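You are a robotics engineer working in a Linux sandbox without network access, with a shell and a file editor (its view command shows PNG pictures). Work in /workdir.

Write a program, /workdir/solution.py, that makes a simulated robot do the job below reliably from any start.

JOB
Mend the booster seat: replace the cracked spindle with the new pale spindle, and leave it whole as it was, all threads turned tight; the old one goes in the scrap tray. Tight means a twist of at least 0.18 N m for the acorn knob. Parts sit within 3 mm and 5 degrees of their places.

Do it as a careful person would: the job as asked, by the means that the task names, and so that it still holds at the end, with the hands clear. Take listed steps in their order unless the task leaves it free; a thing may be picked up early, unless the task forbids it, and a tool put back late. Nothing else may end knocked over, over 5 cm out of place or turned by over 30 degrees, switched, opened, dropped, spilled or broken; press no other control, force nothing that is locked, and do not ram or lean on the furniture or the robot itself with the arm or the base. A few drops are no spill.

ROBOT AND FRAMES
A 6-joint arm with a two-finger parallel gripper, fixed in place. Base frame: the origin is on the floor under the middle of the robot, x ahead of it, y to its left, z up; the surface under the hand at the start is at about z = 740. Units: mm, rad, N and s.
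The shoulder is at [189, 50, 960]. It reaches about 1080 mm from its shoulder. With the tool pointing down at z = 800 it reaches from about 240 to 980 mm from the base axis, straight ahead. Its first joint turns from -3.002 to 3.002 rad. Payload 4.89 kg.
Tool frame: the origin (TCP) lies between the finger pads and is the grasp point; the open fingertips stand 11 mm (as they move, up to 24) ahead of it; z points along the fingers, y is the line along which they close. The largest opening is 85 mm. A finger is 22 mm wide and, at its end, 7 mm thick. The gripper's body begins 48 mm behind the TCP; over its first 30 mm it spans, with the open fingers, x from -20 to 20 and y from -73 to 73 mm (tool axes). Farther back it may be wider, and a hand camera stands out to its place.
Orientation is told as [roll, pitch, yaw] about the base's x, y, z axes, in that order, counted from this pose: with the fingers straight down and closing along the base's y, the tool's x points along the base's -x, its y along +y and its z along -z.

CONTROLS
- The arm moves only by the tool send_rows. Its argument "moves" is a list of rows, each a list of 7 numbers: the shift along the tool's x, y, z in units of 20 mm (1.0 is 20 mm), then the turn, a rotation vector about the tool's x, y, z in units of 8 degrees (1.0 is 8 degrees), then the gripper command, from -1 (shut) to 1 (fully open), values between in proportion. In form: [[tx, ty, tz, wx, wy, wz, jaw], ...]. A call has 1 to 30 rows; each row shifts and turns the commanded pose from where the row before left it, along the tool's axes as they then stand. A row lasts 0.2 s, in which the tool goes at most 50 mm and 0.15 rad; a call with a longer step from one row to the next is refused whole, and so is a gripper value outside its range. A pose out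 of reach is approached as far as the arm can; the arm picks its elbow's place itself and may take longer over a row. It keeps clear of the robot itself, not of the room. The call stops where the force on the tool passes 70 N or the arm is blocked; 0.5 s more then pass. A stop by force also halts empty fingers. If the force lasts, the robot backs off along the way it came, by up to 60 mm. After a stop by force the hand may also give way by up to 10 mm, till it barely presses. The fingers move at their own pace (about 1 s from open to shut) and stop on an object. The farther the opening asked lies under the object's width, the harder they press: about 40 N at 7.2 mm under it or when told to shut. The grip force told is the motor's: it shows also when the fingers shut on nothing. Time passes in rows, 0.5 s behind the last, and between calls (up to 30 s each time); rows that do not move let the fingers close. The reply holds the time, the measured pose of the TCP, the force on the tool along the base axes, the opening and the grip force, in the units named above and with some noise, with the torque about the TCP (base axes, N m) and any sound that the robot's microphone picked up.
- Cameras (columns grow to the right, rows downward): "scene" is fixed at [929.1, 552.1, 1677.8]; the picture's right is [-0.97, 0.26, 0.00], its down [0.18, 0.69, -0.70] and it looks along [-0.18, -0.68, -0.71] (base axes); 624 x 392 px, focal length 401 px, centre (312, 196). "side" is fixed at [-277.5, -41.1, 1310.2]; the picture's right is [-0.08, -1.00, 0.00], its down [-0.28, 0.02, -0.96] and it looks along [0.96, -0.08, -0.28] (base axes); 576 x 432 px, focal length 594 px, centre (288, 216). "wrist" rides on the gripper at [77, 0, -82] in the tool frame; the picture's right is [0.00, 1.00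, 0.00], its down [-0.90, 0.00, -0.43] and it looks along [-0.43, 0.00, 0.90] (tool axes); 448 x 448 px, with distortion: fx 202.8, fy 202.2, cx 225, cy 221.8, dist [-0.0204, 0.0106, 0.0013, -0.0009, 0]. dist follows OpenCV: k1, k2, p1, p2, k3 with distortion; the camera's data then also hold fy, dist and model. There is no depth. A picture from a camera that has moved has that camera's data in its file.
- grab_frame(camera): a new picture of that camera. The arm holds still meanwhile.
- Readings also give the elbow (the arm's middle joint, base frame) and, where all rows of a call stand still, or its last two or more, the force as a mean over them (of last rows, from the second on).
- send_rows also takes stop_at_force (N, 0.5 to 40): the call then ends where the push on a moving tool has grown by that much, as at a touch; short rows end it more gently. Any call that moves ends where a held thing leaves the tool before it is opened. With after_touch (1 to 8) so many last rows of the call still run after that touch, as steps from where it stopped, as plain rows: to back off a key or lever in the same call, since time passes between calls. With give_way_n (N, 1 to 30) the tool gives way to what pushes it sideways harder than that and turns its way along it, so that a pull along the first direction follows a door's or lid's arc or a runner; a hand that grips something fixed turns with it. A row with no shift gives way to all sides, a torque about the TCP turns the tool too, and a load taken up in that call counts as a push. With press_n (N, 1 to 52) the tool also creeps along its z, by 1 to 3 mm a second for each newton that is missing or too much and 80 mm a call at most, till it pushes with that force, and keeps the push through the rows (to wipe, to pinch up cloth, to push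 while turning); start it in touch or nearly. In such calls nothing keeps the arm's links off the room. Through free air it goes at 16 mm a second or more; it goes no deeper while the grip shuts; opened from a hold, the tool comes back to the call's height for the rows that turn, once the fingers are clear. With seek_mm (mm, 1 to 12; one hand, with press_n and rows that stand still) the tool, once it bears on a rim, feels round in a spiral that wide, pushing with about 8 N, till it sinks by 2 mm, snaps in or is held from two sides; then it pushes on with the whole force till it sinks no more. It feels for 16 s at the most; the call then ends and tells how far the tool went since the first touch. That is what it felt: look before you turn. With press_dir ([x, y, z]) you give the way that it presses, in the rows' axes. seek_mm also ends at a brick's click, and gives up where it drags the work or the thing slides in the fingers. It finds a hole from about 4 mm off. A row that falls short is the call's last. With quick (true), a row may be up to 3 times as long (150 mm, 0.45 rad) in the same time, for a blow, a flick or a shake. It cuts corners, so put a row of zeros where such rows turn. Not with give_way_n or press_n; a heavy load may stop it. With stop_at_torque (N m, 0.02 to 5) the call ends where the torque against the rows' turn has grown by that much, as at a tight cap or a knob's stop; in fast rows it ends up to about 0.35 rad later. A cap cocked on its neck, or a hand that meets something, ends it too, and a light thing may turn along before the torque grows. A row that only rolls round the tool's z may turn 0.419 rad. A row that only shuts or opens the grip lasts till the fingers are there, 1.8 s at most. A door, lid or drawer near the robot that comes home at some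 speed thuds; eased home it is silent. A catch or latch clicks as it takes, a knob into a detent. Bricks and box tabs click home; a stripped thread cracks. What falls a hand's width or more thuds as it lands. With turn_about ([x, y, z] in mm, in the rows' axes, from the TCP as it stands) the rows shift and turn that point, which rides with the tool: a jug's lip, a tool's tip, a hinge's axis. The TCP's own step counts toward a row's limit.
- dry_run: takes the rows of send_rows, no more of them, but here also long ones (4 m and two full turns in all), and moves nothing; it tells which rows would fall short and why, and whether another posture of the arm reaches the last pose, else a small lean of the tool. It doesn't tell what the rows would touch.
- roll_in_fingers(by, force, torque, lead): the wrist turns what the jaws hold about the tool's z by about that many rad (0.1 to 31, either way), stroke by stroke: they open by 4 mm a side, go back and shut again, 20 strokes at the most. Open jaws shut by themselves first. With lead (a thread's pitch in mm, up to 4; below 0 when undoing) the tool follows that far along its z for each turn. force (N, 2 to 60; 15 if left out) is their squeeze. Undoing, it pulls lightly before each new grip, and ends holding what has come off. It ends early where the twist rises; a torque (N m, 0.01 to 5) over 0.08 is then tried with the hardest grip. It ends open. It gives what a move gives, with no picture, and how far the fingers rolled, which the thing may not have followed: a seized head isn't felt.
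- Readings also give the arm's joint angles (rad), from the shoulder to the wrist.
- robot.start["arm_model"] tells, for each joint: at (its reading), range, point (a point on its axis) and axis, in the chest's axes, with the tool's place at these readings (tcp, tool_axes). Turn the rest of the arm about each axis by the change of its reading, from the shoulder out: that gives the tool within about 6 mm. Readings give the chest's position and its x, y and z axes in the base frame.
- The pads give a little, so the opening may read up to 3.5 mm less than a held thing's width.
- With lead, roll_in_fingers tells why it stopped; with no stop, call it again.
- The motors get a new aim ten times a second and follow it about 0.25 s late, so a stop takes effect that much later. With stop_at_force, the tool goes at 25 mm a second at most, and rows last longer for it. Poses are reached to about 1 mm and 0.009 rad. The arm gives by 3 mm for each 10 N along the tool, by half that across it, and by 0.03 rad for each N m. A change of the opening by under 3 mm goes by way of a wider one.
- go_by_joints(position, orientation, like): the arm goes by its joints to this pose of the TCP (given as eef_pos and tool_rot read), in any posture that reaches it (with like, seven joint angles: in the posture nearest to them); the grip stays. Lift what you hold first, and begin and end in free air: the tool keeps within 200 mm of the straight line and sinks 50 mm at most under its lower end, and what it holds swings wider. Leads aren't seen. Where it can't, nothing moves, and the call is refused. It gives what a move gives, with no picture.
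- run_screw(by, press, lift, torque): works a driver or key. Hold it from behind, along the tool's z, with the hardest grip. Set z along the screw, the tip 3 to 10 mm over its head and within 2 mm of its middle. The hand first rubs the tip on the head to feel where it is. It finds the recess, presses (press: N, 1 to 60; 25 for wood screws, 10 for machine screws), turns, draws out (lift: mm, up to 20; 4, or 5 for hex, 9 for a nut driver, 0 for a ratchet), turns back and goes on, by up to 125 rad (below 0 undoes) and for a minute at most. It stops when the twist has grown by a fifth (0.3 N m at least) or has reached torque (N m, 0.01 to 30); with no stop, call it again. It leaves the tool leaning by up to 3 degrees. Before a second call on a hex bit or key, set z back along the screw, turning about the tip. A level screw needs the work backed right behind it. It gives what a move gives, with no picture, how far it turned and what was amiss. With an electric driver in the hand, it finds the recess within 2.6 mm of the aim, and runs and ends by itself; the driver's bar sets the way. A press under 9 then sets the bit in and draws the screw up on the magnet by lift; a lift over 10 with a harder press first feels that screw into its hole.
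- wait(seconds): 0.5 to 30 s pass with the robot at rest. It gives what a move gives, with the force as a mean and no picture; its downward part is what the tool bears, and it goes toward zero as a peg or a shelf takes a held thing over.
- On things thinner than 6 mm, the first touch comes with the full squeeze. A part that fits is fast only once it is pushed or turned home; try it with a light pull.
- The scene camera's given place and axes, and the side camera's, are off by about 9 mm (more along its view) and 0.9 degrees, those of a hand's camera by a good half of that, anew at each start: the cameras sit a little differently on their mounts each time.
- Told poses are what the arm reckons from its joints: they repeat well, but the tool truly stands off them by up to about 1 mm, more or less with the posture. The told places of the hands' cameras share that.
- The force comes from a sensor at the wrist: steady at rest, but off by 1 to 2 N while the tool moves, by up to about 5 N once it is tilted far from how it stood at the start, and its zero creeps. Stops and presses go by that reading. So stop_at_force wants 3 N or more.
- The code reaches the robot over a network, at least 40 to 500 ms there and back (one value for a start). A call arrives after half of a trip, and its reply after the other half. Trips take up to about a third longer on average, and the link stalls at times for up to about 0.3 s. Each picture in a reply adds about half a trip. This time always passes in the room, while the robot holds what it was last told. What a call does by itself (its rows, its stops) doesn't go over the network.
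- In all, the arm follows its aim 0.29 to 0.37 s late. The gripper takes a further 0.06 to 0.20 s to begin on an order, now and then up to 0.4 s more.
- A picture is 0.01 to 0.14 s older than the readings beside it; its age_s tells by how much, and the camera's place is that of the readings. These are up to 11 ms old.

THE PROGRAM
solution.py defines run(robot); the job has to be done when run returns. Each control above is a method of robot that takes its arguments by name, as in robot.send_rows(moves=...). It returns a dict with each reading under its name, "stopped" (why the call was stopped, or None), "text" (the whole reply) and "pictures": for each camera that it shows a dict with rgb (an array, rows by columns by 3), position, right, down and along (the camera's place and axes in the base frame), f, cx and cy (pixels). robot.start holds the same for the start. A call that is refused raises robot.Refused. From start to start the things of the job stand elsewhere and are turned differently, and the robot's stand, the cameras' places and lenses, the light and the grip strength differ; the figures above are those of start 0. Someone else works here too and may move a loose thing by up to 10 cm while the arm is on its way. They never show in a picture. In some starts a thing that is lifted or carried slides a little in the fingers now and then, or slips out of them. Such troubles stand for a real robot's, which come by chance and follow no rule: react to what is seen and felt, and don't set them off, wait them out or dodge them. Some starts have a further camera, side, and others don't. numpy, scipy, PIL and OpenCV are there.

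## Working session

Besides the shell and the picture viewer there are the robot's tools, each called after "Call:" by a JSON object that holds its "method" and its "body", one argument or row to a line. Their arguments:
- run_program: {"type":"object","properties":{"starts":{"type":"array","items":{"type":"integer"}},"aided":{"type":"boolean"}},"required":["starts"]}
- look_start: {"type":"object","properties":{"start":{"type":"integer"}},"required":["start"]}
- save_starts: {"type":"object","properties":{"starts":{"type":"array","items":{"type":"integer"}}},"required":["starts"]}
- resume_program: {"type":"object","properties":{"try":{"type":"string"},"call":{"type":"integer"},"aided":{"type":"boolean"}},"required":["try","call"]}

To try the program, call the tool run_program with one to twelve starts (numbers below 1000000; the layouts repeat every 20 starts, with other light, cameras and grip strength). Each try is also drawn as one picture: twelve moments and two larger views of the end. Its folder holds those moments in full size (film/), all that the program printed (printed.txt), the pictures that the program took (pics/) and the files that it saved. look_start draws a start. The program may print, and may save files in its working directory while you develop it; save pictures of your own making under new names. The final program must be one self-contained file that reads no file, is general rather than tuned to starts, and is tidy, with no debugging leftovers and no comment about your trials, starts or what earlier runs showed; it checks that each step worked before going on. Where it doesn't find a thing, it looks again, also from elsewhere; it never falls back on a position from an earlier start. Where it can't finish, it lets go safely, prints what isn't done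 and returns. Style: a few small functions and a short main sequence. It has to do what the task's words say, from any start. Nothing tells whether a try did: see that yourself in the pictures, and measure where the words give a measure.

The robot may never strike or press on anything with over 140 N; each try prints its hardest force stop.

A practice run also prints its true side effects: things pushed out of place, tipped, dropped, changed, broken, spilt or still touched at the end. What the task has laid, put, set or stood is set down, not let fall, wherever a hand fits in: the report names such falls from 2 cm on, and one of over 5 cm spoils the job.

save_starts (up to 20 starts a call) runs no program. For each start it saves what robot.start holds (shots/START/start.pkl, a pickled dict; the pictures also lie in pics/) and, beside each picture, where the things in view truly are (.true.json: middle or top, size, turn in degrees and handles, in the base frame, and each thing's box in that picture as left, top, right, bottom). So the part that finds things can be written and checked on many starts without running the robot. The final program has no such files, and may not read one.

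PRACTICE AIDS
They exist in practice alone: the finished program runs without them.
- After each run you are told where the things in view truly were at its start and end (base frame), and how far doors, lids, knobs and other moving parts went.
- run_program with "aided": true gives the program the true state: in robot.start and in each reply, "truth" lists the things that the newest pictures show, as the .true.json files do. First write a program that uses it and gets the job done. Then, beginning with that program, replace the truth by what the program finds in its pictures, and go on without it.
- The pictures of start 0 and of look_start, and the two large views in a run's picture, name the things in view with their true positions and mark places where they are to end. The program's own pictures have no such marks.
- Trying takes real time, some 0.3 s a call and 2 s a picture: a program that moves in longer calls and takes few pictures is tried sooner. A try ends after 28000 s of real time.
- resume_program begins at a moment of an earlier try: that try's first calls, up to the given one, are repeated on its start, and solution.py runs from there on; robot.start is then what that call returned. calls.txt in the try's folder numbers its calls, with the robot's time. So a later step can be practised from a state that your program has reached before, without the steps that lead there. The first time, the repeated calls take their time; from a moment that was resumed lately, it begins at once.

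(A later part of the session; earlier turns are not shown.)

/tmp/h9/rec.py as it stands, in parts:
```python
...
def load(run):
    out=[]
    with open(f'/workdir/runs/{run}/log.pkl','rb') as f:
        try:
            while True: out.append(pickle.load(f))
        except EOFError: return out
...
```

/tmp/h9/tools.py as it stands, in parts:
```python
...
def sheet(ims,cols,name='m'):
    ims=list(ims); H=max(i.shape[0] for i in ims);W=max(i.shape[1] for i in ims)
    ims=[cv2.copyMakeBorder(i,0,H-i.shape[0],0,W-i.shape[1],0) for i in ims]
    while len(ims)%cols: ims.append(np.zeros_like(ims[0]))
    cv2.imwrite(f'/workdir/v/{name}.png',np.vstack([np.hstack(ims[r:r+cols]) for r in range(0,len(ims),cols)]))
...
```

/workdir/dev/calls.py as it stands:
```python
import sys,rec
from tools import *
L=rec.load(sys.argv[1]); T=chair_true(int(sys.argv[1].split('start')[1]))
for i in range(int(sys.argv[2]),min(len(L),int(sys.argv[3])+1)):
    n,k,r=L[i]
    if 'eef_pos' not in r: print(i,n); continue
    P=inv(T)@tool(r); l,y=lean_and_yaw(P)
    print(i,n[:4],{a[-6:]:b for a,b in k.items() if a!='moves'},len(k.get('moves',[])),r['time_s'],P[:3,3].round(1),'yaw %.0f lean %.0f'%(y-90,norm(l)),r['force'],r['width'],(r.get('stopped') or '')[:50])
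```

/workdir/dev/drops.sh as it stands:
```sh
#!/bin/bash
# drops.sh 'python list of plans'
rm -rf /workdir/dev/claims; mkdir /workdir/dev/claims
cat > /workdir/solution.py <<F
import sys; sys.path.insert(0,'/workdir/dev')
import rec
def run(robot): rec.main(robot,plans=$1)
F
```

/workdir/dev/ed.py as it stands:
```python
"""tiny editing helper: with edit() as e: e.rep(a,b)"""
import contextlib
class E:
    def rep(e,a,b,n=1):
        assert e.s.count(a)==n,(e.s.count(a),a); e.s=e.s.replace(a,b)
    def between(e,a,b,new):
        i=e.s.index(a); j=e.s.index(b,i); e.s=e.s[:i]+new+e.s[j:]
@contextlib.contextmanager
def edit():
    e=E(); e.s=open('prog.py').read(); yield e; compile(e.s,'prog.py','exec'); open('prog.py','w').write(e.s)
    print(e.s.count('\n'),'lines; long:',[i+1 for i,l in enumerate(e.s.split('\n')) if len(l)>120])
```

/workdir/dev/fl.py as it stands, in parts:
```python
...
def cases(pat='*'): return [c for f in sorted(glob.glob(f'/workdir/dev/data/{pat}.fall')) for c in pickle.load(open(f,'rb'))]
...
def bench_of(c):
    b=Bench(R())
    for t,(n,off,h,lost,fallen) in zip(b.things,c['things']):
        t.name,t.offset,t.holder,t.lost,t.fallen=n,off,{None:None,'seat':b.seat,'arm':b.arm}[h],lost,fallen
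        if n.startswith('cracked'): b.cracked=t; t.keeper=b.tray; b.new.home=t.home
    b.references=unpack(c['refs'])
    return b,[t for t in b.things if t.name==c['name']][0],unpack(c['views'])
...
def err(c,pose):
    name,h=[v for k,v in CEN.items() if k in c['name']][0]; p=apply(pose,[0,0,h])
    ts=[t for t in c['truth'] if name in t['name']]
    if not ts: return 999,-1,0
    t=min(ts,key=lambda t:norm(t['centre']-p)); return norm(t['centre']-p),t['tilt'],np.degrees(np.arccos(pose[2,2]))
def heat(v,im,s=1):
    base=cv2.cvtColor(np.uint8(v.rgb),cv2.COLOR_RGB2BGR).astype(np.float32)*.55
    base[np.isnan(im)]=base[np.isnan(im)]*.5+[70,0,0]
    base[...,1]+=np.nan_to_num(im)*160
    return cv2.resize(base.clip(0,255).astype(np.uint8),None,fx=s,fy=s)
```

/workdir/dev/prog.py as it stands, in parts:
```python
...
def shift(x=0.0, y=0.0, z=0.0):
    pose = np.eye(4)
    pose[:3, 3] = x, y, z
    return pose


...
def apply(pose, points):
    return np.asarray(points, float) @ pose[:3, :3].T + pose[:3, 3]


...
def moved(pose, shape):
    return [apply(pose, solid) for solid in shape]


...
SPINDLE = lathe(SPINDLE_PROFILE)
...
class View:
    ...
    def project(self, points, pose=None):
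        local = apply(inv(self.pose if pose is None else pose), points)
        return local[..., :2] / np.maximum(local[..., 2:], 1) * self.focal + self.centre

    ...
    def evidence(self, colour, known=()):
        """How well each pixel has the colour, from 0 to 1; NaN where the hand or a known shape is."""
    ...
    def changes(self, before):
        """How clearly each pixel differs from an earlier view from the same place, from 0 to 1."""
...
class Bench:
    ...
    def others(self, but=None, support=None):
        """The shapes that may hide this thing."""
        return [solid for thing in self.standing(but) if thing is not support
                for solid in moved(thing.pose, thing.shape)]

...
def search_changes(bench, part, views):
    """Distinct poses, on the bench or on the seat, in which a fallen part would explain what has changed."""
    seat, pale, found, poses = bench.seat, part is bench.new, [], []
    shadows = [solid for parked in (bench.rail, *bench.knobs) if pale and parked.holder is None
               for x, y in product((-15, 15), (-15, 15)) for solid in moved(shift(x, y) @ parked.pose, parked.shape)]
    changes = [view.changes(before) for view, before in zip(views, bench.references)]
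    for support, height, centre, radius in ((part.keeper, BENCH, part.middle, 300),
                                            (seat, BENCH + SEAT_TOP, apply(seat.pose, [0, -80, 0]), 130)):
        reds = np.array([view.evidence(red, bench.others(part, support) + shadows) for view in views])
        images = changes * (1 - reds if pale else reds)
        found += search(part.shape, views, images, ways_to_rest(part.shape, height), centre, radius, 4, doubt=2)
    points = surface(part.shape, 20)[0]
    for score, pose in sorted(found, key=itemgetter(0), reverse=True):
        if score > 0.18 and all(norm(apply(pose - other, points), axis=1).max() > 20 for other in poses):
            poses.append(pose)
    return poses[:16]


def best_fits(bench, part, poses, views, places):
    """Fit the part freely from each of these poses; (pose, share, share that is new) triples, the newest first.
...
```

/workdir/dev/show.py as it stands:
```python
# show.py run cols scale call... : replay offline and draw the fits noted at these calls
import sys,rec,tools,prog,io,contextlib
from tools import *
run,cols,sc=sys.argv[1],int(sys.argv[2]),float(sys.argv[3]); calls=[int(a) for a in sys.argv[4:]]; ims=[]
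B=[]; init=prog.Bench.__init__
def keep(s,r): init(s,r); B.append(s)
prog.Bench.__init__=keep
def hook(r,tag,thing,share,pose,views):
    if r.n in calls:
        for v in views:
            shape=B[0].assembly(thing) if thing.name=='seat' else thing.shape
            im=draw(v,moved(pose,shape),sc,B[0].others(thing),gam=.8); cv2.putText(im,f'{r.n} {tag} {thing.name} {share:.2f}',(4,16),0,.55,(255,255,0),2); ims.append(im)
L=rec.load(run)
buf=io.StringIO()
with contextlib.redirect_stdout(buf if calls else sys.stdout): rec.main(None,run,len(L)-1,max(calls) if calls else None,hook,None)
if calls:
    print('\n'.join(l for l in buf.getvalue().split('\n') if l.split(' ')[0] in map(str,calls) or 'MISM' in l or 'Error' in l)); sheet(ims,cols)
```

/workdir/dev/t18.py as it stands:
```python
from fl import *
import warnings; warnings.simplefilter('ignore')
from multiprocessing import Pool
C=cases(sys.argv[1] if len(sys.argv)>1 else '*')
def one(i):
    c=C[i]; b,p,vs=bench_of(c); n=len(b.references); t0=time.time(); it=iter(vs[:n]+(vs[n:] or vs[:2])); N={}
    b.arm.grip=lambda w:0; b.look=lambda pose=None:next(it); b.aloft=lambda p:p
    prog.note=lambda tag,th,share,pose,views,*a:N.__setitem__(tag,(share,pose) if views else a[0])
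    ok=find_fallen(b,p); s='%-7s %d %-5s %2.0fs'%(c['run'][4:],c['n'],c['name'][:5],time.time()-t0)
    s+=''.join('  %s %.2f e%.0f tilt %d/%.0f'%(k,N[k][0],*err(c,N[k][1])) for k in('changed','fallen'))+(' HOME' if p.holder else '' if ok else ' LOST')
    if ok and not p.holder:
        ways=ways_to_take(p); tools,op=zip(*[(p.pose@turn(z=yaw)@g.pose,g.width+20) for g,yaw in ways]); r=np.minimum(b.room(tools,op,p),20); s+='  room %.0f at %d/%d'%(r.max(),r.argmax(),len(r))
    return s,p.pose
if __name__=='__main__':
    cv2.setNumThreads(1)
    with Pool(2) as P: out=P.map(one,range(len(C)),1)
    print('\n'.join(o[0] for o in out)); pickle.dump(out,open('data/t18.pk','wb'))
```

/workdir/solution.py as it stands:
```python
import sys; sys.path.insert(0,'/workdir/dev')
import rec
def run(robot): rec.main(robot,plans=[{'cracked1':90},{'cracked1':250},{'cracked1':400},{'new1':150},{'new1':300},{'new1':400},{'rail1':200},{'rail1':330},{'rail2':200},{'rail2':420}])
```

```bash
cd /workdir/dev; export OMP_NUM_THREADS=1; for s in 9 15 19; do echo == $s; awk '$1>=(s==19?172:202)' s=$s ../runs/035_start$s/notes.txt | grep -v "^ #" | head -9 | cut -c1-170; done; python3 calls.py 035_start15 225 240 | cut -c1-140;  python3 calls.py 035_start19 195 208 | cut -c1-140
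```

```text
== 9
208 409s find 0.84 seat 0.94 err [-0.1 -0.   0.5] tilt 0 dyaw -0.3
225 436s changed new spindle 0.42 err [-37.8  -1.8  14.3] tilt 0
229 452s fallen new spindle 0.42 err [10.9 29.8  9.1] tilt 0
249 494s changed new spindle 0.39 err [25.2 64.3 -9.7] tilt 0
255 517s fallen new spindle 0.40 err [154.4 -92.8 -50. ] tilt 0
275 557s changed new spindle 0.52 err [159.5 -91.9 -51.6] tilt 0
281 581s fallen new spindle 0.40 err [158.6 -55.2 -62.3] tilt 0
301 620s changed new spindle 0.45 err [ 151.5 -104.6  -53.1] tilt 0
307 644s fallen new spindle 0.41 err [161.3 -85.7 -44.6] tilt 0
== 15
208 428s hold 0.59 new spindle 0.49 err [ 0.8  5.  25.4] tilt 4 [ 0. -0.  0.]
208 428s find 0.82 seat 0.92 err [-0.5 -0.7  0.5] tilt 0 dyaw 0.1
208 428s carry new spindle 1.00 
214 444s carry new spindle 1.00 
218 449s hold 0.51 new spindle 0.54 err [-0.4 27.9 22.8] tilt 17 [0. 0. 0.]
218 449s track seat 0.87 err [-0.4 -0.9  0.5] tilt 0 dyaw 0.1
223 456s carry new spindle 1.00 
227 461s hold 0.62 new spindle 0.67 err [-0.3 29.6 20.8] tilt 18 [ 0.  0. -0.]
227 461s track seat 0.86 err [-0.5 -0.7  0.5] tilt 0 dyaw 0.1
== 19
178 371s find 0.75 seat 0.93 err [1.  0.3 0.5] tilt 0 dyaw -0.3
195 400s changed cracked spindle 0.86 err [1.8 0.8 1. ] tilt 93
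199 416s fallen cracked spindle 0.88 err [1.7 0.7 0.9] tilt 93
199 416s room cracked spindle 0.00  [-99.  -99.  -99.  -99.  -99.  -99.  -99.  -99.  -99.  -16.4 -99.   -1.5 -99. ]
203 439s track cracked spindle 0.85 err [1.5 0.7 0.9] tilt 93
212 453s find 0.68 seat 0.94 err [0.8 0.5 0.5] tilt 0 dyaw -0.3
212 453s room cracked spindle 0.00  [-99.  -99.  -99.  -99.  -99.  -99.  -99.  -99.  -99.  -16.3 -99.   -1.4 -99. ]
216 466s track cracked spindle 0.82 err [1.2 0.9 0.9] tilt 93
225 479s find 0.73 seat 0.94 err [0.8 0.4 0.5] tilt 0 dyaw -0.2
225 send {'_force': 12} 2 459.4 [-21.9 -60.7 240. ] yaw 0 lean 0 [0.1, 0.5, 0.0] 7.5 
226 send {} 3 460.8 [-22.   -0.7 229.6] yaw 0 lean 0 [0.4, 0.9, -0.2] 7.5 
227 grab_frame
228 send {} 2 462.4 [-22.4  -0.1 227.6] yaw 0 lean 0 [0.5, 0.5, 3.0] 7.5 
229 send {} 2 463.6 [-21.6   0.4 227.1] yaw 0 lean 1 [2.2, -1.1, 8.7] 7.5 
230 send {} 2 464.8 [-21.8   1.2 226.2] yaw 0 lean 0 [4.6, -3.5, 18.4] 7.5 
231 send {} 2 466.0 [-22.    0.7 225.7] yaw 0 lean 1 [6.5, -5.7, 25.5] 7.5 
232 send {} 1 467.0 [-21.9   0.8 225.6] yaw 0 lean 1 [6.2, -5.3, 25.0] 7.5 
233 send {'_force': 10} 2 469.3 [-22.7  -2.1 251.1] yaw 0 lean 0 [0.4, 0.4, -0.8] 7.5 
234 send {} 3 470.7 [-22.  -60.1 251.3] yaw 0 lean 0 [0.3, 0.4, -0.4] 7.5 
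235 send {'_force': 12} 2 472.2 [-21.9 -59.9 240.6] yaw 0 lean 0 [0.4, 0.0, -0.4] 7.5 
236 send {} 3 473.6 [-22.2  -0.5 229.1] yaw 0 lean 0 [-0.2, 0.6, 0.3] 7.5 
237 grab_frame
238 send {} 2 475.2 [-22.1   0.  228.7] yaw 0 lean 0 [0.9, 0.2, 3.9] 7.5 
239 send {} 2 476.4 [-21.6   0.1 228.5] yaw 0 lean 0 [2.8, -1.7, 11.3] 7.5 
240 send {} 2 477.6 [-21.2   1.5 227.6] yaw 0 lean 0 [4.0, -3.8, 19.6] 7.5 
195 grab_frame
196 send {} 20 414.0 [-127.3   24.9  299.6] yaw -0 lean 0 [-0.5, 0.2, 0.3] 85.1 
197 grab_frame
198 send {} 4 415.8 [-246.7   24.2  298.6] yaw 0 lean 0 [-0.7, 0.6, 0.3] 85.1 
199 grab_frame
200 send {} 1 428.0 [-246.6   24.2  298.6] yaw 0 lean 0 [-0.7, 0.4, 0.3] 34.0 
201 send {} 4 429.6 [-175.2    9.7  299.8] yaw 18 lean 1 [-0.1, 0.5, 0.7] 34.0 
202 send {'_force': 12} 7 439.0 [-174.5    8.5   89.6] yaw 19 lean 1 [-0.4, 0.9, 0.7] 34.0 
203 grab_frame
204 send {} 2 440.4 [-175.     9.6   62.5] yaw 19 lean 1 [-0.7, 0.4, 0.5] 34.0 
205 send {} 2 441.6 [-174.9    9.7   59.5] yaw 18 lean 1 [-0.7, 0.5, 0.3] 34.0 
206 send {'_force': 5} 1 443.1 [-174.9    9.    51.9] yaw 18 lean 1 [0.2, 1.4, 1.6] 34.0 stopped in row 1: the force on the tool changed by
207 send {} 1 444.1 [-174.6    9.2   52.1] yaw 18 lean 1 [-0.4, 0.5, 0.9] 34.0 
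208 send {} 1 445.5 [-174.6    9.2   52.1] yaw 18 lean 1 [-0.5, 0.4, 0.4] 48.1 
```

```bash
cd /workdir/runs; echo "spindle mate heights:"; cat 02[1-9]_*/notes.txt 03*/notes.txt 2>/dev/null | grep "mate new" | awk '{printf "%.0f\n",$6}' | sort -n | uniq -c | tr '\n' ';' | tr -s ' '; echo; echo "holds with a step over 3:"; grep -H " hold " 02[1-46-9]_*/notes.txt 03[34]*/notes.txt | python3 -c "
import sys,re
for l in sys.stdin:
    v=[float(x) for x in re.findall(r'-?\d+\.\d*',l[l.rindex('['):])]
    if len(v)==3 and max(map(abs,v))>4: print(l.split('/')[0],' '.join(l.split(':')[1].split()[:7]),v)
" | cut -c1-110 | head -40
```

```text
spindle mate heights:
 16 -1; 20 -0; 35 0; 2 1; 1 13; 3 14;
holds with a step over 3:
023_start14 167 354s hold 0.87 cracked spindle 0.87 [-4.2, 1.5, 4.2]
023_start14 176 376s hold 0.65 cracked spindle 0.66 [-0.0, 6.6, -0.0]
023_start14 205 439s hold 0.84 new spindle 0.72 [-0.0, -4.9, -0.0]
023_start14 240 478s hold 0.77 new spindle 0.77 [-0.4, 0.8, 4.4]
023_start14 254 502s hold 0.79 new spindle 0.80 [0.0, 4.6, -0.0]
023_start14 555 967s hold 0.97 rail 0.97 [ [7.2, -0.7, -0.3]
023_start15 229 472s hold 0.97 rail 0.98 [ [0.0, 4.3, -0.0]
023_start18 176 365s hold 0.77 cracked spindle 0.77 [-0.0, 4.5, -0.0]
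023_start19 70 147s hold 1.00 right knob 0.74 [0.0, 8.5, -0.0]
023_start19 180 378s hold 0.76 cracked spindle 0.76 [-3.2, 1.0, 9.2]
023_start21 175 382s hold 0.88 cracked spindle 0.81 [0.0, 4.1, -0.0]
023_start21 178 386s hold 0.75 cracked spindle 0.75 [-0.6, -0.8, 7.2]
023_start22 177 396s hold 0.85 cracked spindle 0.85 [-1.8, 1.2, 4.7]
023_start23 178 420s hold 0.74 cracked spindle 0.74 [0.7, 0.4, 4.8]
023_start24 142 289s hold 0.63 rail 0.84 [-0. [-0.0, 18.9, -0.0]
023_start24 146 305s hold 0.99 rail 0.88 [ [0.0, 7.9, -0.0]
023_start24 178 367s hold 0.81 cracked spindle 0.81 [-1.8, 0.6, 5.2]
023_start24 229 449s hold 0.93 rail 0.84 [-0. [-0.0, 7.2, 0.0]
023_start25 176 389s hold 0.81 cracked spindle 0.81 [-3.0, 3.1, 6.3]
023_start26 180 388s hold 0.82 cracked spindle 0.82 [-3.2, 0.7, 8.3]
023_start26 233 485s hold 0.86 rail 0.88 [-0. [-0.0, 5.2, 0.0]
024_start11 221 492s hold 0.82 cracked spindle 0.82 [-0.0, -4.4, 0.0]
024_start17 178 354s hold 0.59 cracked spindle 0.59 [0.0, -8.6, -0.0]
024_start2 184 425s hold 0.85 cracked spindle 0.85 [-1.2, 4.3, 2.5]
024_start2 187 430s hold 0.82 cracked spindle 0.75 [-0.0, -5.0, -0.0]
024_start4 221 440s hold 0.80 cracked spindle 0.80 [-1.7, 1.0, 5.6]
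024_start5 82 168s hold 1.00 right knob 0.87 [-0.0, 5.7, 0.0]
024_start5 160 331s hold 0.96 rail 0.98 err [-0.0, 5.8, 0.0]
024_start5 183 373s hold 0.77 cracked spindle 0.77 [0.0, -5.6, 0.0]
024_start5 189 392s hold 0.79 cracked spindle 0.79 [-2.9, 6.6, 3.5]
024_start6 187 400s hold 0.51 cracked spindle 0.50 [-0.0, 4.6, 0.0]
024_start8 170 363s hold 0.92 rail 0.87 err [0.0, 4.2, -0.0]
024_start8 238 500s hold 0.74 cracked spindle 0.74 [-0.6, -5.4, 6.9]
026_start20 178 368s hold 0.81 cracked spindle 0.81 [-3.0, 0.9, 7.4]
026_start31 149 296s hold 1.00 rail 0.93 [ [0.0, 6.5, -0.0]
026_start31 181 357s hold 0.81 cracked spindle 0.81 [-2.3, 0.4, 5.7]
026_start31 239 449s hold 0.94 rail 0.88 [-0. [-0.0, 6.1, 0.0]
026_start33 180 428s hold 0.78 cracked spindle 0.78 [-3.0, 1.6, 5.5]
026_start35 172 390s hold 0.82 cracked spindle 0.78 [0.0, -4.6, 0.0]
026_start35 175 407s hold 0.76 cracked spindle 0.64 [0.0, 5.6, 0.0]
```

```bash
cd /workdir/dev; export OMP_NUM_THREADS=1; (python3 show.py 035_start19 2 1 203 >/dev/null; cp ../v/m.png ../v/a.png; python3 - <<'E'
import rec,cv2,numpy as np
L=rec.load('035_start9'); ims=[]
for i in (211,213,215,223):
    while not L[i][2].get('pictures'): i+=1
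    ims.append(L[i][2]['pictures']['wrist']['rgb'][:,:,::-1])
    
ims=[ims[0],ims[1],ims[3],cv2.imread('../v/a.png')[:448,:448]]
cv2.imwrite('../v/m.png',np.vstack([np.hstack(ims[:2]),np.hstack(ims[2:])]))
E
)
```

```text
(no output)
```

View /workdir/v/m.png

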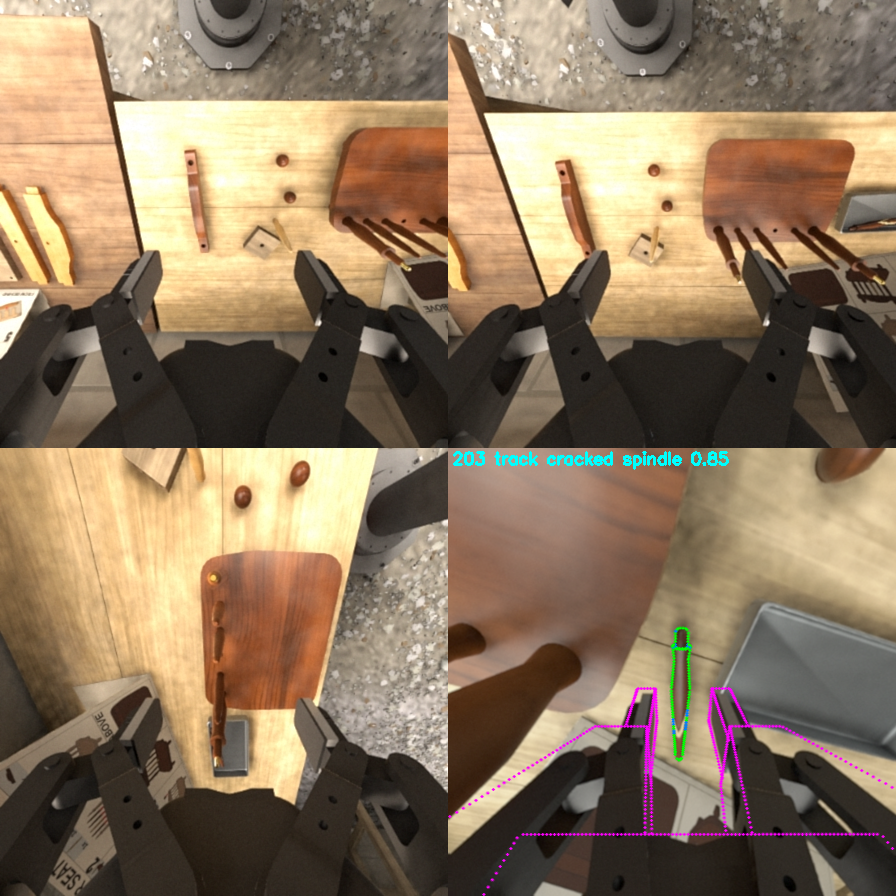

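```bash
cd /workdir/dev; export OMP_NUM_THREADS=1; sed -i 's/if tag==.fallen. and key==falls\[-1\]/if tag=="fallen" and key>=falls[0]/' h2.py; (python3 h2.py 035_start9 035_start7 & python3 h2.py 035_start17 035_start19; wait); cat > t30.py <<'E'
from fl import *
import warnings; warnings.simplefilter('ignore')
c=cases(sys.argv[1])[0]; b,p,vs=bench_of(c); n=len(b.references); T=b.seat.pose
t=[t for t in c['truth'] if 'pale' in t['name']][-1]; true=shift(*np.array(t['centre'])-[0,0,75.5]); print(t['centre'],t['tilt'],len(vs))
places=[shift(z=4)@T@p.home,b.stand.pose]
for k,pose in enumerate(search_changes(b,p,vs[:n])+[true]):
    f,share,new=best_fits(b,p,[pose],vs[:n],places)[0]
    print(k,'start',apply(inv(T)@pose,[0,0,75]).round(),'e%.0f tilt %.0f'%err(c,pose)[::2],'-> e%.0f share %.2f new %.2f'%(err(c,f)[0],share,new))
ch=[v.changes(r) for v,r in zip(vs,b.references)]
ims=[]
for v,im in list(zip(vs,ch))[:8]:
    px=v.project(apply(true,[0,0,75])).astype(int)
    if (px<20).any() or (px>428).any(): continue
    h=heat(v,im*(1-v.evidence(red,b.others(p,p.keeper)))); r=np.uint8(v.rgb[:,:,::-1])
    cut=lambda a:cv2.resize(cv2.getRectSubPix(a,(90,90),tuple(map(float,px))),None,fx=2,fy=2)
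    ims.append(np.vstack([cut(r),cut(h)]))
sheet(ims,6)
E
python3 t30.py 035_start9
```

```text
035_start17 1 False
035_start9 1 False
035_start19 1 False
035_start7 1 False
[566.0, -419.0, 815.0] 0 10
0 start [277.  96.  75.] e73 tilt 0 -> e74 share 0.40 new 0.10
1 start [277.  90.  73.] e67 tilt 15 -> e68 share 0.35 new -0.02
2 start [278.  97.  73.] e74 tilt 15 -> e70 share 0.37 new 0.07
3 start [-23.   4. 147.] e280 tilt 15 -> e278 share 0.38 new 0.00
4 start [-20.   7. 137.] e275 tilt 35 -> e279 share 0.32 new 0.00
5 start [275.  99.  73.] e75 tilt 15 -> e71 share 0.39 new -0.03
6 start [-22.  54.  63.] e271 tilt 35 -> e269 share 0.33 new 0.08
7 start [266.  84.  63.] e58 tilt 35 -> e45 share 0.39 new 0.09
8 start [-17.  -1. 149.] e276 tilt 0 -> e275 share 0.43 new 0.13
9 start [-23.  27. 120.] e274 tilt 55 -> e274 share 0.32 new 0.05
10 start [-29.  61. 102.] e279 tilt 110 -> e282 share 0.31 new 0.02
11 start [319. 133.  24.] e136 tilt 75 -> e150 share 0.38 new 0.06
12 start [294.  96.  63.] e82 tilt 35 -> e77 share 0.45 new 0.06
13 start [330. 150.  46.] e149 tilt 55 -> e153 share 0.43 new -0.04
14 start [-23.  56. 102.] e273 tilt 110 -> e275 share 0.30 new 0.03
15 start [274.  94.  73.] e69 tilt 15 -> e65 share 0.35 new 0.07
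16 start [247.  30.  74.] e0 tilt 0 -> e2 share 0.74 new 0.47
```

View /workdir/v/m.png

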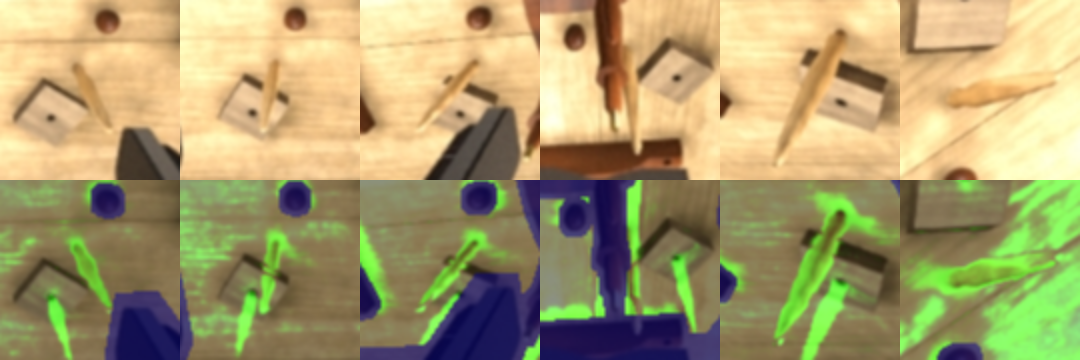

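```bash
cd /workdir/dev; export OMP_NUM_THREADS=1; python3 - <<'E'
from ed import edit
with edit() as e:
    e.rep('''    """Distinct poses, on the bench or on the seat, in which a fallen part would explain what has changed."""
    seat, pale, found, poses = bench.seat, part is bench.new, [], []
    shadows = [solid for parked in (bench.rail, *bench.knobs) if pale and parked.holder is None
               for x, y in product((-15, 15), (-15, 15)) for solid in moved(shift(x, y) @ parked.pose, parked.shape)]
''','''    """Distinct poses, on the bench or on the seat, in which a fallen part would explain what has changed.

    The places that the spindles have left are changes too, and so are the shadows of the parts that were set aside.
    """
    seat, pale, found, poses = bench.seat, part is bench.new, [], []
    explained = moved(bench.stand.pose, SPINDLE) + moved(seat.pose @ bench.cracked.home, SPINDLE)
    for parked, x, y in product((bench.rail, *bench.knobs), (-15, 15), (-15, 15)):
        if pale and parked.holder is None:
            explained += moved(shift(x, y) @ parked.pose, parked.shape)
''')
    e.rep('bench.others(part, support) + shadows)','bench.others(part, support) + explained)')
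E
python3 t18.py > /tmp/t18_b.txt; diff <(sed 's/ *[0-9]*s  / /' /tmp/t18_new.txt) <(sed 's/ *[0-9]*s  / /' /tmp/t18_b.txt) | grep '^>' | cut -c1-110
```

```text
1423 lines; long: []
> start10 170 rail changed 0.90 e2 tilt 90/92  fallen 0.90 e2 tilt 90/92  room -4 at 5/6
> start10 250 new s changed 0.74 e12 tilt 63/63  fallen 0.80 e3 tilt 63/62  room 20 at 17/21
> start11 275 new s changed 0.38 e170 tilt 93/4  fallen 0.61 e9 tilt 93/96  room -26 at 19/21
> start13 305 new s changed 0.73 e1 tilt 11/10  fallen 0.69 e1 tilt 11/11  room 20 at 0/21
> start3  169 rail changed 0.82 e2 tilt 90/91  fallen 0.87 e1 tilt 90/92  room 20 at 2/6
> start4  172 rail changed 0.84 e1 tilt 90/91  fallen 0.85 e1 tilt 90/92  room 20 at 4/6
> start5  210 rail changed 0.92 e1 tilt 90/90  fallen 0.94 e1 tilt 90/90  room 20 at 0/6
> start6  226 new s changed 0.50 e13 tilt 93/88  fallen 0.59 e15 tilt 93/87  room 20 at 17/21
> start8  199 crack changed 0.76 e16 tilt 93/88  fallen 0.80 e1 tilt 93/93  room 20 at 8/13
> start7  193 crack changed 0.73 e998 tilt 93/91  fallen 0.70 e986 tilt 93/103  room -6 at 10/13
> start17 226 new s changed 0.65 e3 tilt 93/81  fallen 0.68 e1 tilt 93/94  room 3 at 19/21
> start19 195 crack changed 0.86 e2 tilt 93/94  fallen 0.88 e2 tilt 93/94  room -1 at 11/13
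> start7  195 crack changed 0.53 e48 tilt 93/95  fallen 0.79 e1 tilt 93/93  room 7 at 8/13
> start9  225 new s changed 0.80 e1 tilt 0/0  fallen 0.81 e2 tilt 0/0  room 20 at 0/21
```

```bash
cd /workdir/dev; cp prog.py prog_v15.py; ./drops.sh "[{'new1':150},{'new1':110},{'new1':230},{'new1':340},{'cracked1':150},{'cracked1':470}]"
```

```text
(no output)
```

Call:
{"method": "run_program", "body": {
  "starts": [9,1,3,6,11,14],
  "aided": true
}}

```text
start 9: the program ran to its end; ended at 990 s after 561 calls; force stops 0; side effects: none; picture: runs/036_start9/film.png
truly, at the start (base frame, mm): dark spindle middle [764.0, -180.0, 875.0], turned -135.0 degrees; pale spindle middle [590.0, -486.0, 825.0], turned -168.0 degrees; dark spindle middle [705.0, -240.0, 875.0], turned -135.0 degrees; dark spindle middle [675.0, -269.0, 875.0], turned -135.0 degrees; comb rail middle [720.0, -225.0, 964.0], turned -135.0 degrees; acorn knob middle [794.0, -150.0, 986.0], turned -135.0 degrees; acorn knob middle [646.0, -299.0, 986.0], turned -135.0 degrees; cracked spindle middle [735.0, -210.0, 875.0], turned -135.0 degrees; scrap top [926.0, 7.0, 744.0], turned -133.0 degrees
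truly, at the end (base frame, mm): dark spindle middle [765.0, -180.0, 875.0], turned -135.0 degrees; pale spindle middle [719.0, -193.0, 822.0], turned -132.0 degrees; dark spindle middle [706.0, -240.0, 875.0], turned -135.0 degrees; dark spindle middle [676.0, -269.0, 875.0], turned -135.0 degrees; comb rail middle [721.0, -225.0, 964.0], turned -135.0 degrees; acorn knob middle [795.0, -151.0, 986.0], turned 73.0 degrees; acorn knob middle [646.0, -299.0, 986.0], turned 158.0 degrees; cracked spindle middle [948.0, -10.0, 752.0], turned 147.0 degrees; scrap top [925.0, 8.0, 744.0], turned -132.0 degrees; booster seat middle [665.0, -169.0, 860.0], turned -135.0 degrees
plan {'new1': 340}
 DROP new1 call 205 [127. -64. 240.]
insert_new_spindle: the held thing left the tool
insert_new_spindle: the new spindle does not go into its place
insert_new_spindle: the new spindle does not go into its place
insert_new_spindle: the new spindle does not go into its place
check_the_seat: the new spindle is not in its place
The seat is mended and the cracked spindle lies in the tray.
calls 561 real 1456

start 1: the program ran to its end; ended at 817 s after 373 calls; force stops 0; side effects: bs spindle2 on the floor; picture: runs/036_start1/film.png
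truly, at the start (base frame, mm): dark spindle middle [694.0, -180.0, 875.0], turned -135.0 degrees; pale spindle middle [396.0, -358.0, 825.0], turned -102.0 degrees; dark spindle middle [634.0, -240.0, 875.0], turned -135.0 degrees; dark spindle middle [605.0, -269.0, 875.0], turned -135.0 degrees; comb rail middle [649.0, -225.0, 964.0], turned -135.0 degrees; acorn knob middle [723.0, -151.0, 986.0], turned -135.0 degrees; acorn knob middle [575.0, -299.0, 986.0], turned -135.0 degrees; cracked spindle middle [664.0, -210.0, 875.0], turned -135.0 degrees; scrap top [856.0, 7.0, 744.0], turned -133.0 degrees
truly, at the end (base frame, mm): dark spindle middle [694.0, -179.0, 875.0], turned -135.0 degrees; pale spindle middle [270.0, 186.0, 8.0], turned 102.0 degrees; dark spindle middle [634.0, -239.0, 875.0], turned -135.0 degrees; dark spindle middle [605.0, -269.0, 875.0], turned -135.0 degrees; comb rail middle [368.0, -513.0, 765.0], turned -180.0 degrees; acorn knob middle [699.0, 36.0, 757.0], turned 6.0 degrees; acorn knob middle [530.0, -415.0, 757.0], turned 18.0 degrees; cracked spindle middle [854.0, 7.0, 752.0], turned 140.0 degrees; scrap top [856.0, 7.0, 744.0], turned -133.0 degrees; spindle stand middle [396.0, -358.0, 752.0], turned -102.0 degrees; booster seat middle [593.0, -168.0, 860.0], turned -135.0 degrees
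plan {'new1': 230}
 # 171  2: the held thing left the tool; the commande []
scrap_cracked_spindle: stopped in row 2: the held thing left the tool; the commanded pose is now the measured one
 DROP new1 call 242 [126. -74. 241.]
insert_new_spindle: the held thing left the tool
insert_new_spindle: the fallen new spindle was not found
insert_new_spindle: the fallen new spindle was not found
insert_new_spindle: the fallen new spindle was not found
insert_new_spindle: the fallen new spindle was not found
insert_new_spindle: the fallen new spindle was not found
Not done: insert new spindle, put on rail, screw on left knob, screw on right knob, check the seat
calls 373 real 992

start 3: the program ran to its end; ended at 997 s after 407 calls; force stops 0; side effects: none; picture: runs/036_start3/film.png
truly, at the start (base frame, mm): dark spindle middle [694.0, -251.0, 875.0], turned -135.0 degrees; pale spindle middle [451.0, -464.0, 825.0], turned -120.0 degrees; dark spindle middle [634.0, -310.0, 875.0], turned -135.0 degrees; dark spindle middle [605.0, -340.0, 875.0], turned -135.0 degrees; comb rail middle [649.0, -296.0, 964.0], turned -135.0 degrees; acorn knob middle [723.0, -221.0, 986.0], turned -135.0 degrees; acorn knob middle [575.0, -370.0, 986.0], turned -135.0 degrees; cracked spindle middle [664.0, -281.0, 875.0], turned -135.0 degrees; scrap top [856.0, -64.0, 744.0], turned -133.0 degrees
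truly, at the end (base frame, mm): dark spindle middle [696.0, -250.0, 875.0], turned -135.0 degrees; pale spindle middle [666.0, -281.0, 875.0], turned -7.0 degrees; dark spindle middle [637.0, -310.0, 875.0], turned -135.0 degrees; dark spindle middle [608.0, -340.0, 875.0], turned -135.0 degrees; comb rail middle [652.0, -296.0, 964.0], turned -135.0 degrees; acorn knob middle [725.0, -220.0, 986.0], turned -26.0 degrees; acorn knob middle [578.0, -370.0, 986.0], turned -112.0 degrees; cracked spindle middle [852.0, -57.0, 752.0], turned -42.0 degrees; scrap top [856.0, -64.0, 744.0], turned -133.0 degrees; booster seat middle [595.0, -240.0, 860.0], turned -135.0 degrees
plan {'new1': 110}
 DROP new1 call 203 [225. -29. 239.]
insert_new_spindle: the held thing left the tool
The seat is mended and the cracked spindle lies in the tray.
calls 407 real 1309

start 6: the program ran to its end; ended at 916 s after 409 calls; force stops 0; side effects: none; picture: runs/036_start6/film.png
truly, at the start (base frame, mm): dark spindle middle [623.0, -180.0, 875.0], turned -135.0 degrees; pale spindle middle [457.0, -397.0, 825.0], turned -162.0 degrees; dark spindle middle [564.0, -240.0, 875.0], turned -135.0 degrees; dark spindle middle [534.0, -269.0, 875.0], turned -135.0 degrees; comb rail middle [578.0, -225.0, 964.0], turned -135.0 degrees; acorn knob middle [653.0, -150.0, 986.0], turned -135.0 degrees; acorn knob middle [504.0, -299.0, 986.0], turned -135.0 degrees; cracked spindle middle [593.0, -210.0, 875.0], turned -135.0 degrees; scrap top [785.0, 7.0, 744.0], turned -133.0 degrees
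truly, at the end (base frame, mm): dark spindle middle [624.0, -181.0, 875.0], turned -135.0 degrees; pale spindle middle [594.0, -210.0, 875.0], turned -160.0 degrees; dark spindle middle [565.0, -240.0, 875.0], turned -135.0 degrees; dark spindle middle [535.0, -269.0, 875.0], turned -135.0 degrees; comb rail middle [580.0, -225.0, 964.0], turned -135.0 degrees; acorn knob middle [654.0, -151.0, 986.0], turned 152.0 degrees; acorn knob middle [505.0, -299.0, 986.0], turned 150.0 degrees; cracked spindle middle [787.0, 9.0, 752.0], turned 126.0 degrees; scrap top [785.0, 7.0, 744.0], turned -133.0 degrees; booster seat middle [524.0, -169.0, 860.0], turned -135.0 degrees
plan {'cracked1': 470}
 DROP cracked1 call 175 [-353.  -20.  192.]
scrap_cracked_spindle: the held thing left the tool
The seat is mended and the cracked spindle lies in the tray.
calls 409 real 1202

start 11: the program ran to its end; ended at 804 s after 338 calls; force stops 0; side effects: none; picture: runs/036_start11/film.png
truly, at the start (base frame, mm): dark spindle middle [764.0, -322.0, 875.0], turned -135.0 degrees; pale spindle middle [527.0, -502.0, 825.0], turned -163.0 degrees; dark spindle middle [705.0, -381.0, 875.0], turned -135.0 degrees; dark spindle middle [675.0, -411.0, 875.0], turned -135.0 degrees; comb rail middle [720.0, -366.0, 964.0], turned -135.0 degrees; acorn knob middle [794.0, -292.0, 986.0], turned -135.0 degrees; acorn knob middle [646.0, -440.0, 986.0], turned -135.0 degrees; cracked spindle middle [735.0, -351.0, 875.0], turned -135.0 degrees; scrap top [926.0, -134.0, 744.0], turned -133.0 degrees
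truly, at the end (base frame, mm): dark spindle middle [765.0, -321.0, 875.0], turned -135.0 degrees; pale spindle middle [709.0, -822.0, 748.0], turned 43.0 degrees; dark spindle middle [706.0, -381.0, 875.0], turned -135.0 degrees; dark spindle middle [676.0, -410.0, 875.0], turned -135.0 degrees; comb rail middle [452.0, -626.0, 765.0], turned 140.0 degrees; acorn knob middle [770.0, -105.0, 757.0], turned 11.0 degrees; acorn knob middle [450.0, -416.0, 757.0], turned 29.0 degrees; cracked spindle middle [929.0, -137.0, 752.0], turned 136.0 degrees; scrap top [925.0, -133.0, 744.0], turned -134.0 degrees; spindle stand middle [527.0, -502.0, 752.0], turned -163.0 degrees; booster seat middle [664.0, -310.0, 860.0], turned -135.0 degrees
plan {'new1': 150}
 DROP new1 call 204 [161. -46. 240.]
insert_new_spindle: the held thing left the tool
insert_new_spindle: the fallen new spindle was not found
insert_new_spindle: the fallen new spindle was not found
 # 261  ['out of reach, approached as far as the arm can: ro']
insert_new_spindle: the fallen new spindle was not found
insert_new_spindle: the fallen new spindle was not found
 # 312  ['out of reach, approached as far as the arm can: ro']
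insert_new_spindle: the fallen new spindle was not found
Not done: insert new spindle, put on rail, screw on left knob, screw on right knob, check the seat
calls 338 real 925

start 14: the program ran to its end; ended at 437 s after 218 calls; force stops 0; side effects: none; picture: runs/036_start14/film.png
truly, at the start (base frame, mm): dark spindle middle [800.0, -216.0, 875.0], turned -135.0 degrees; pale spindle middle [666.0, -479.0, 825.0], turned -132.0 degrees; dark spindle middle [740.0, -275.0, 875.0], turned -135.0 degrees; dark spindle middle [711.0, -305.0, 875.0], turned -135.0 degrees; comb rail middle [755.0, -260.0, 964.0], turned -135.0 degrees; acorn knob middle [829.0, -186.0, 986.0], turned -135.0 degrees; acorn knob middle [681.0, -334.0, 986.0], turned -135.0 degrees; cracked spindle middle [770.0, -245.0, 875.0], turned -135.0 degrees; scrap top [962.0, -28.0, 744.0], turned -133.0 degrees; booster seat middle [699.0, -204.0, 860.0], turned -135.0 degrees
truly, at the end (base frame, mm): dark spindle middle [800.0, -216.0, 875.0], turned -135.0 degrees; pale spindle middle [666.0, -479.0, 825.0], turned -132.0 degrees; dark spindle middle [741.0, -276.0, 875.0], turned -135.0 degrees; dark spindle middle [711.0, -305.0, 875.0], turned -135.0 degrees; comb rail middle [485.0, -522.0, 765.0], turned 140.0 degrees; acorn knob middle [575.0, -390.0, 757.0], turned 3.0 degrees; acorn knob middle [495.0, -350.0, 757.0], turned 19.0 degrees; cracked spindle middle [927.0, -154.0, 748.0], turned -71.0 degrees; scrap top [962.0, -28.0, 744.0], turned -133.0 degrees; scrap tray middle [962.0, -28.0, 752.0], turned -133.0 degrees; leaflet middle [1138.0, -129.0, 873.0], turned -129.0 degrees; booster seat middle [700.0, -205.0, 860.0], turned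 -135.0 degrees
plan {'cracked1': 150}
 DROP cracked1 call 174 [-81. -71. 223.]
scrap_cracked_spindle: the held thing left the tool
scrap_cracked_spindle: there is no room for the hand
 # 206  ['out of reach, approached as far as the arm can: ro']
scrap_cracked_spindle: there is no room for the hand
 # 209  ['out of reach, approached as far as the arm can: ro']
scrap_cracked_spindle: there is no room for the hand
 # 212  ['out of reach, approached as far as the arm can: ro']
scrap_cracked_spindle: there is no room for the hand
 # 215  ['out of reach, approached as far as the arm can: ro']
scrap_cracked_spindle: there is no room for the hand
 # 218  ['out of reach, approached as far as the arm can: ro']
Not done: scrap cracked spindle, insert new spindle, put on rail, screw on left knob, screw on right knob, check the seat
calls 218 real 534
```

```bash
cd /workdir/dev; export OMP_NUM_THREADS=1; awk '$1>=205' ../runs/036_start9/notes.txt | grep -E "new spindle" | grep -v "^ #" | cut -c1-150 | awk 'NR<=22 || /inspect/ || NR>=75' | head -44; echo; awk '$1>=174' ../runs/036_start14/notes.txt | grep -v "^ #" | head -4 | cut -c1-170
```

```text
210 411s hold 0.76 new spindle 0.68 err [-0.4  3.4 30.8] tilt 2 [ 0.  0. -0.]
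210 411s carry new spindle 1.00 
214 422s hold 0.45 new spindle 0.41 err [ 0.  29.1 26.1] tilt 21 [-0.  0. -0.]
219 427s lowered new spindle 27.10 
220 427s hold 0.59 new spindle 0.53 err [-0.9 29.6 16.6] tilt 24 [-0.  0. -0.]
220 427s mate new spindle 27.10 
225 433s lowered new spindle 24.80 
226 433s hold 0.54 new spindle 0.50 err [-0.4 30.6 16.3] tilt 25 [0. 0. 0.]
226 433s mate new spindle 24.80 
231 439s lowered new spindle 23.90 
232 439s hold 0.60 new spindle 0.51 err [-0.4 32.  16.4] tilt 26 [ 0. -0. -0.]
232 439s mate new spindle 23.90 
237 444s lowered new spindle 22.80 
238 444s hold 0.58 new spindle 0.50 err [-0.4 32.6 15.3] tilt 27 [-0. -0.  0.]
238 444s mate new spindle 22.80 
243 450s lowered new spindle 20.91 
244 450s hold 0.57 new spindle 0.54 err [ 0.3 33.3 14.4] tilt 29 [-0.  0.  0.]
244 450s mate new spindle 20.91 
249 456s lowered new spindle 20.80 
250 456s hold 0.54 new spindle 0.48 err [-0.7 34.  14.3] tilt 29 [-0.  0. -0.]
250 456s mate new spindle 20.80 
255 462s lowered new spindle 20.20 
364 576s mate new spindle 20.30 
369 582s lowered new spindle 19.04 
370 582s hold 0.60 new spindle 0.53 err [-0.2 22.7 12.5] tilt 31 [-0.  0.  0.]
370 582s mate new spindle 19.04 
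375 588s lowered new spindle 17.34 
376 588s hold 0.60 new spindle 0.56 err [-0.4 23.8 12.8] tilt 32 [ 0.  0. -0.]
376 588s mate new spindle 17.34 
381 595s lowered new spindle 16.30 
382 595s hold 0.68 new spindle 0.60 err [-0.5 25.5 11.8] tilt 33 [-0. -0. -0.]
382 595s mate new spindle 16.30 
387 601s lowered new spindle 14.30 
388 601s hold 0.67 new spindle 0.64 err [-0.7 26.5 10.8] tilt 36 [ 0.  0. -0.]
388 601s mate new spindle 14.30 
393 608s lowered new spindle 11.50 
394 608s hold 0.72 new spindle 0.70 err [-0.9 30.1  8. ] tilt 39 [ 0.  0. -0.]
394 608s mate new spindle 11.50 
399 615s lowered new spindle -2.17 
400 615s hold 0.73 new spindle 0.61 err [-0.3 34.9  4.3] tilt 47 [-0. -0. -0.]
400 615s mate new spindle -2.17 
548 973s inspect new spindle 0.32 err [41.3  1.2  0.5] tilt 0 [-0.  -0.   0.  -0.2 -0.5 -0. ]
559 986s inspect new spindle 0.36 err [41.4  0.5  0.5] tilt 0 [ 0.   0.   0.   0.1 -0.4 -0. ]

180 365s find 0.80 seat 0.88 err [0.7 0.3 0.5] tilt 0 dyaw 0.0
199 396s changed cracked spindle 0.72 err [-17.9  15.3   1.9] tilt 93
203 411s fallen cracked spindle 0.78 err [ 0.3  1.3 -0.5] tilt 93
203 411s room cracked spindle 0.00  [-99.  -99.  -99.  -99.  -99.  -99.  -99.  -99.  -28.1 -28.5 -28.5 -99.  -13.3]
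```

```bash
cd /workdir/runs; for k in "new spindle" "inspect spindle" rail knob; do echo -n "$k: "; cat 02[679]_*/notes.txt 03[345]_*/notes.txt 036_start[36]/notes.txt | grep inspect | grep "$k" | grep -oE " [01]\.[0-9]{2} " | sort | awk '{a[NR]=$1} END{print NR, a[1],a[2],a[3],a[4],a[5],"med",a[int(NR/2)],a[NR]}'; done; cd ../dev; OMP_NUM_THREADS=1 python3 - <<'E'
import rec,glob,numpy as np
for run in ['034_start80','034_start87','035_start17','036_start3','036_start9','035_start15']:
    L=rec.load(run); n=[int(l.split()[0]) for l in open(f'/workdir/runs/{run}/notes.txt') if 'carry new' in l]
    print(run,[[L[j][2].get('width') for j in range(i-4,i+4) if 'width' in L[j][2]] for i in n[:2]])
E
```

```text
new spindle: 47 0.70 0.81 0.81 0.81 0.84 med 0.93 1.00
inspect spindle: 141 0.82 0.82 0.87 0.88 0.88 med 1.00 1.00
rail: 47 0.78 0.79 0.80 0.80 0.82 med 0.91 0.95
knob: 94 0.48 0.52 0.57 0.57 0.58 med 0.77 0.93
034_start80 [[12.5, 12.5, 12.5, 12.5, 12.5, 12.5]]
034_start87 [[12.5, 12.5, 12.5, 12.5, 12.5, 12.5]]
035_start17 [[12.5, 12.5, 12.5, 12.5, 12.5, 24.8, 0.0], [34.0, 14.4, 14.4, 14.4, 14.4, 14.4]]
036_start3 [[32.5, 12.0, 12.0, 12.0, 12.0, 24.8, 0.0], [13.6, 13.6, 13.6, 13.6, 13.6, 13.6, 13.6]]
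036_start9 [[12.4, 12.4, 12.4, 12.4, 12.4, 24.8, 7.6], [7.6, 7.6, 7.6, 7.6, 7.6, 7.6, 7.6]]
035_start15 [[31.9, 11.9, 11.9, 11.9, 11.9, 11.9, 24.4], [7.5, 7.5, 7.5, 7.5, 7.5, 7.5, 7.5]]
```

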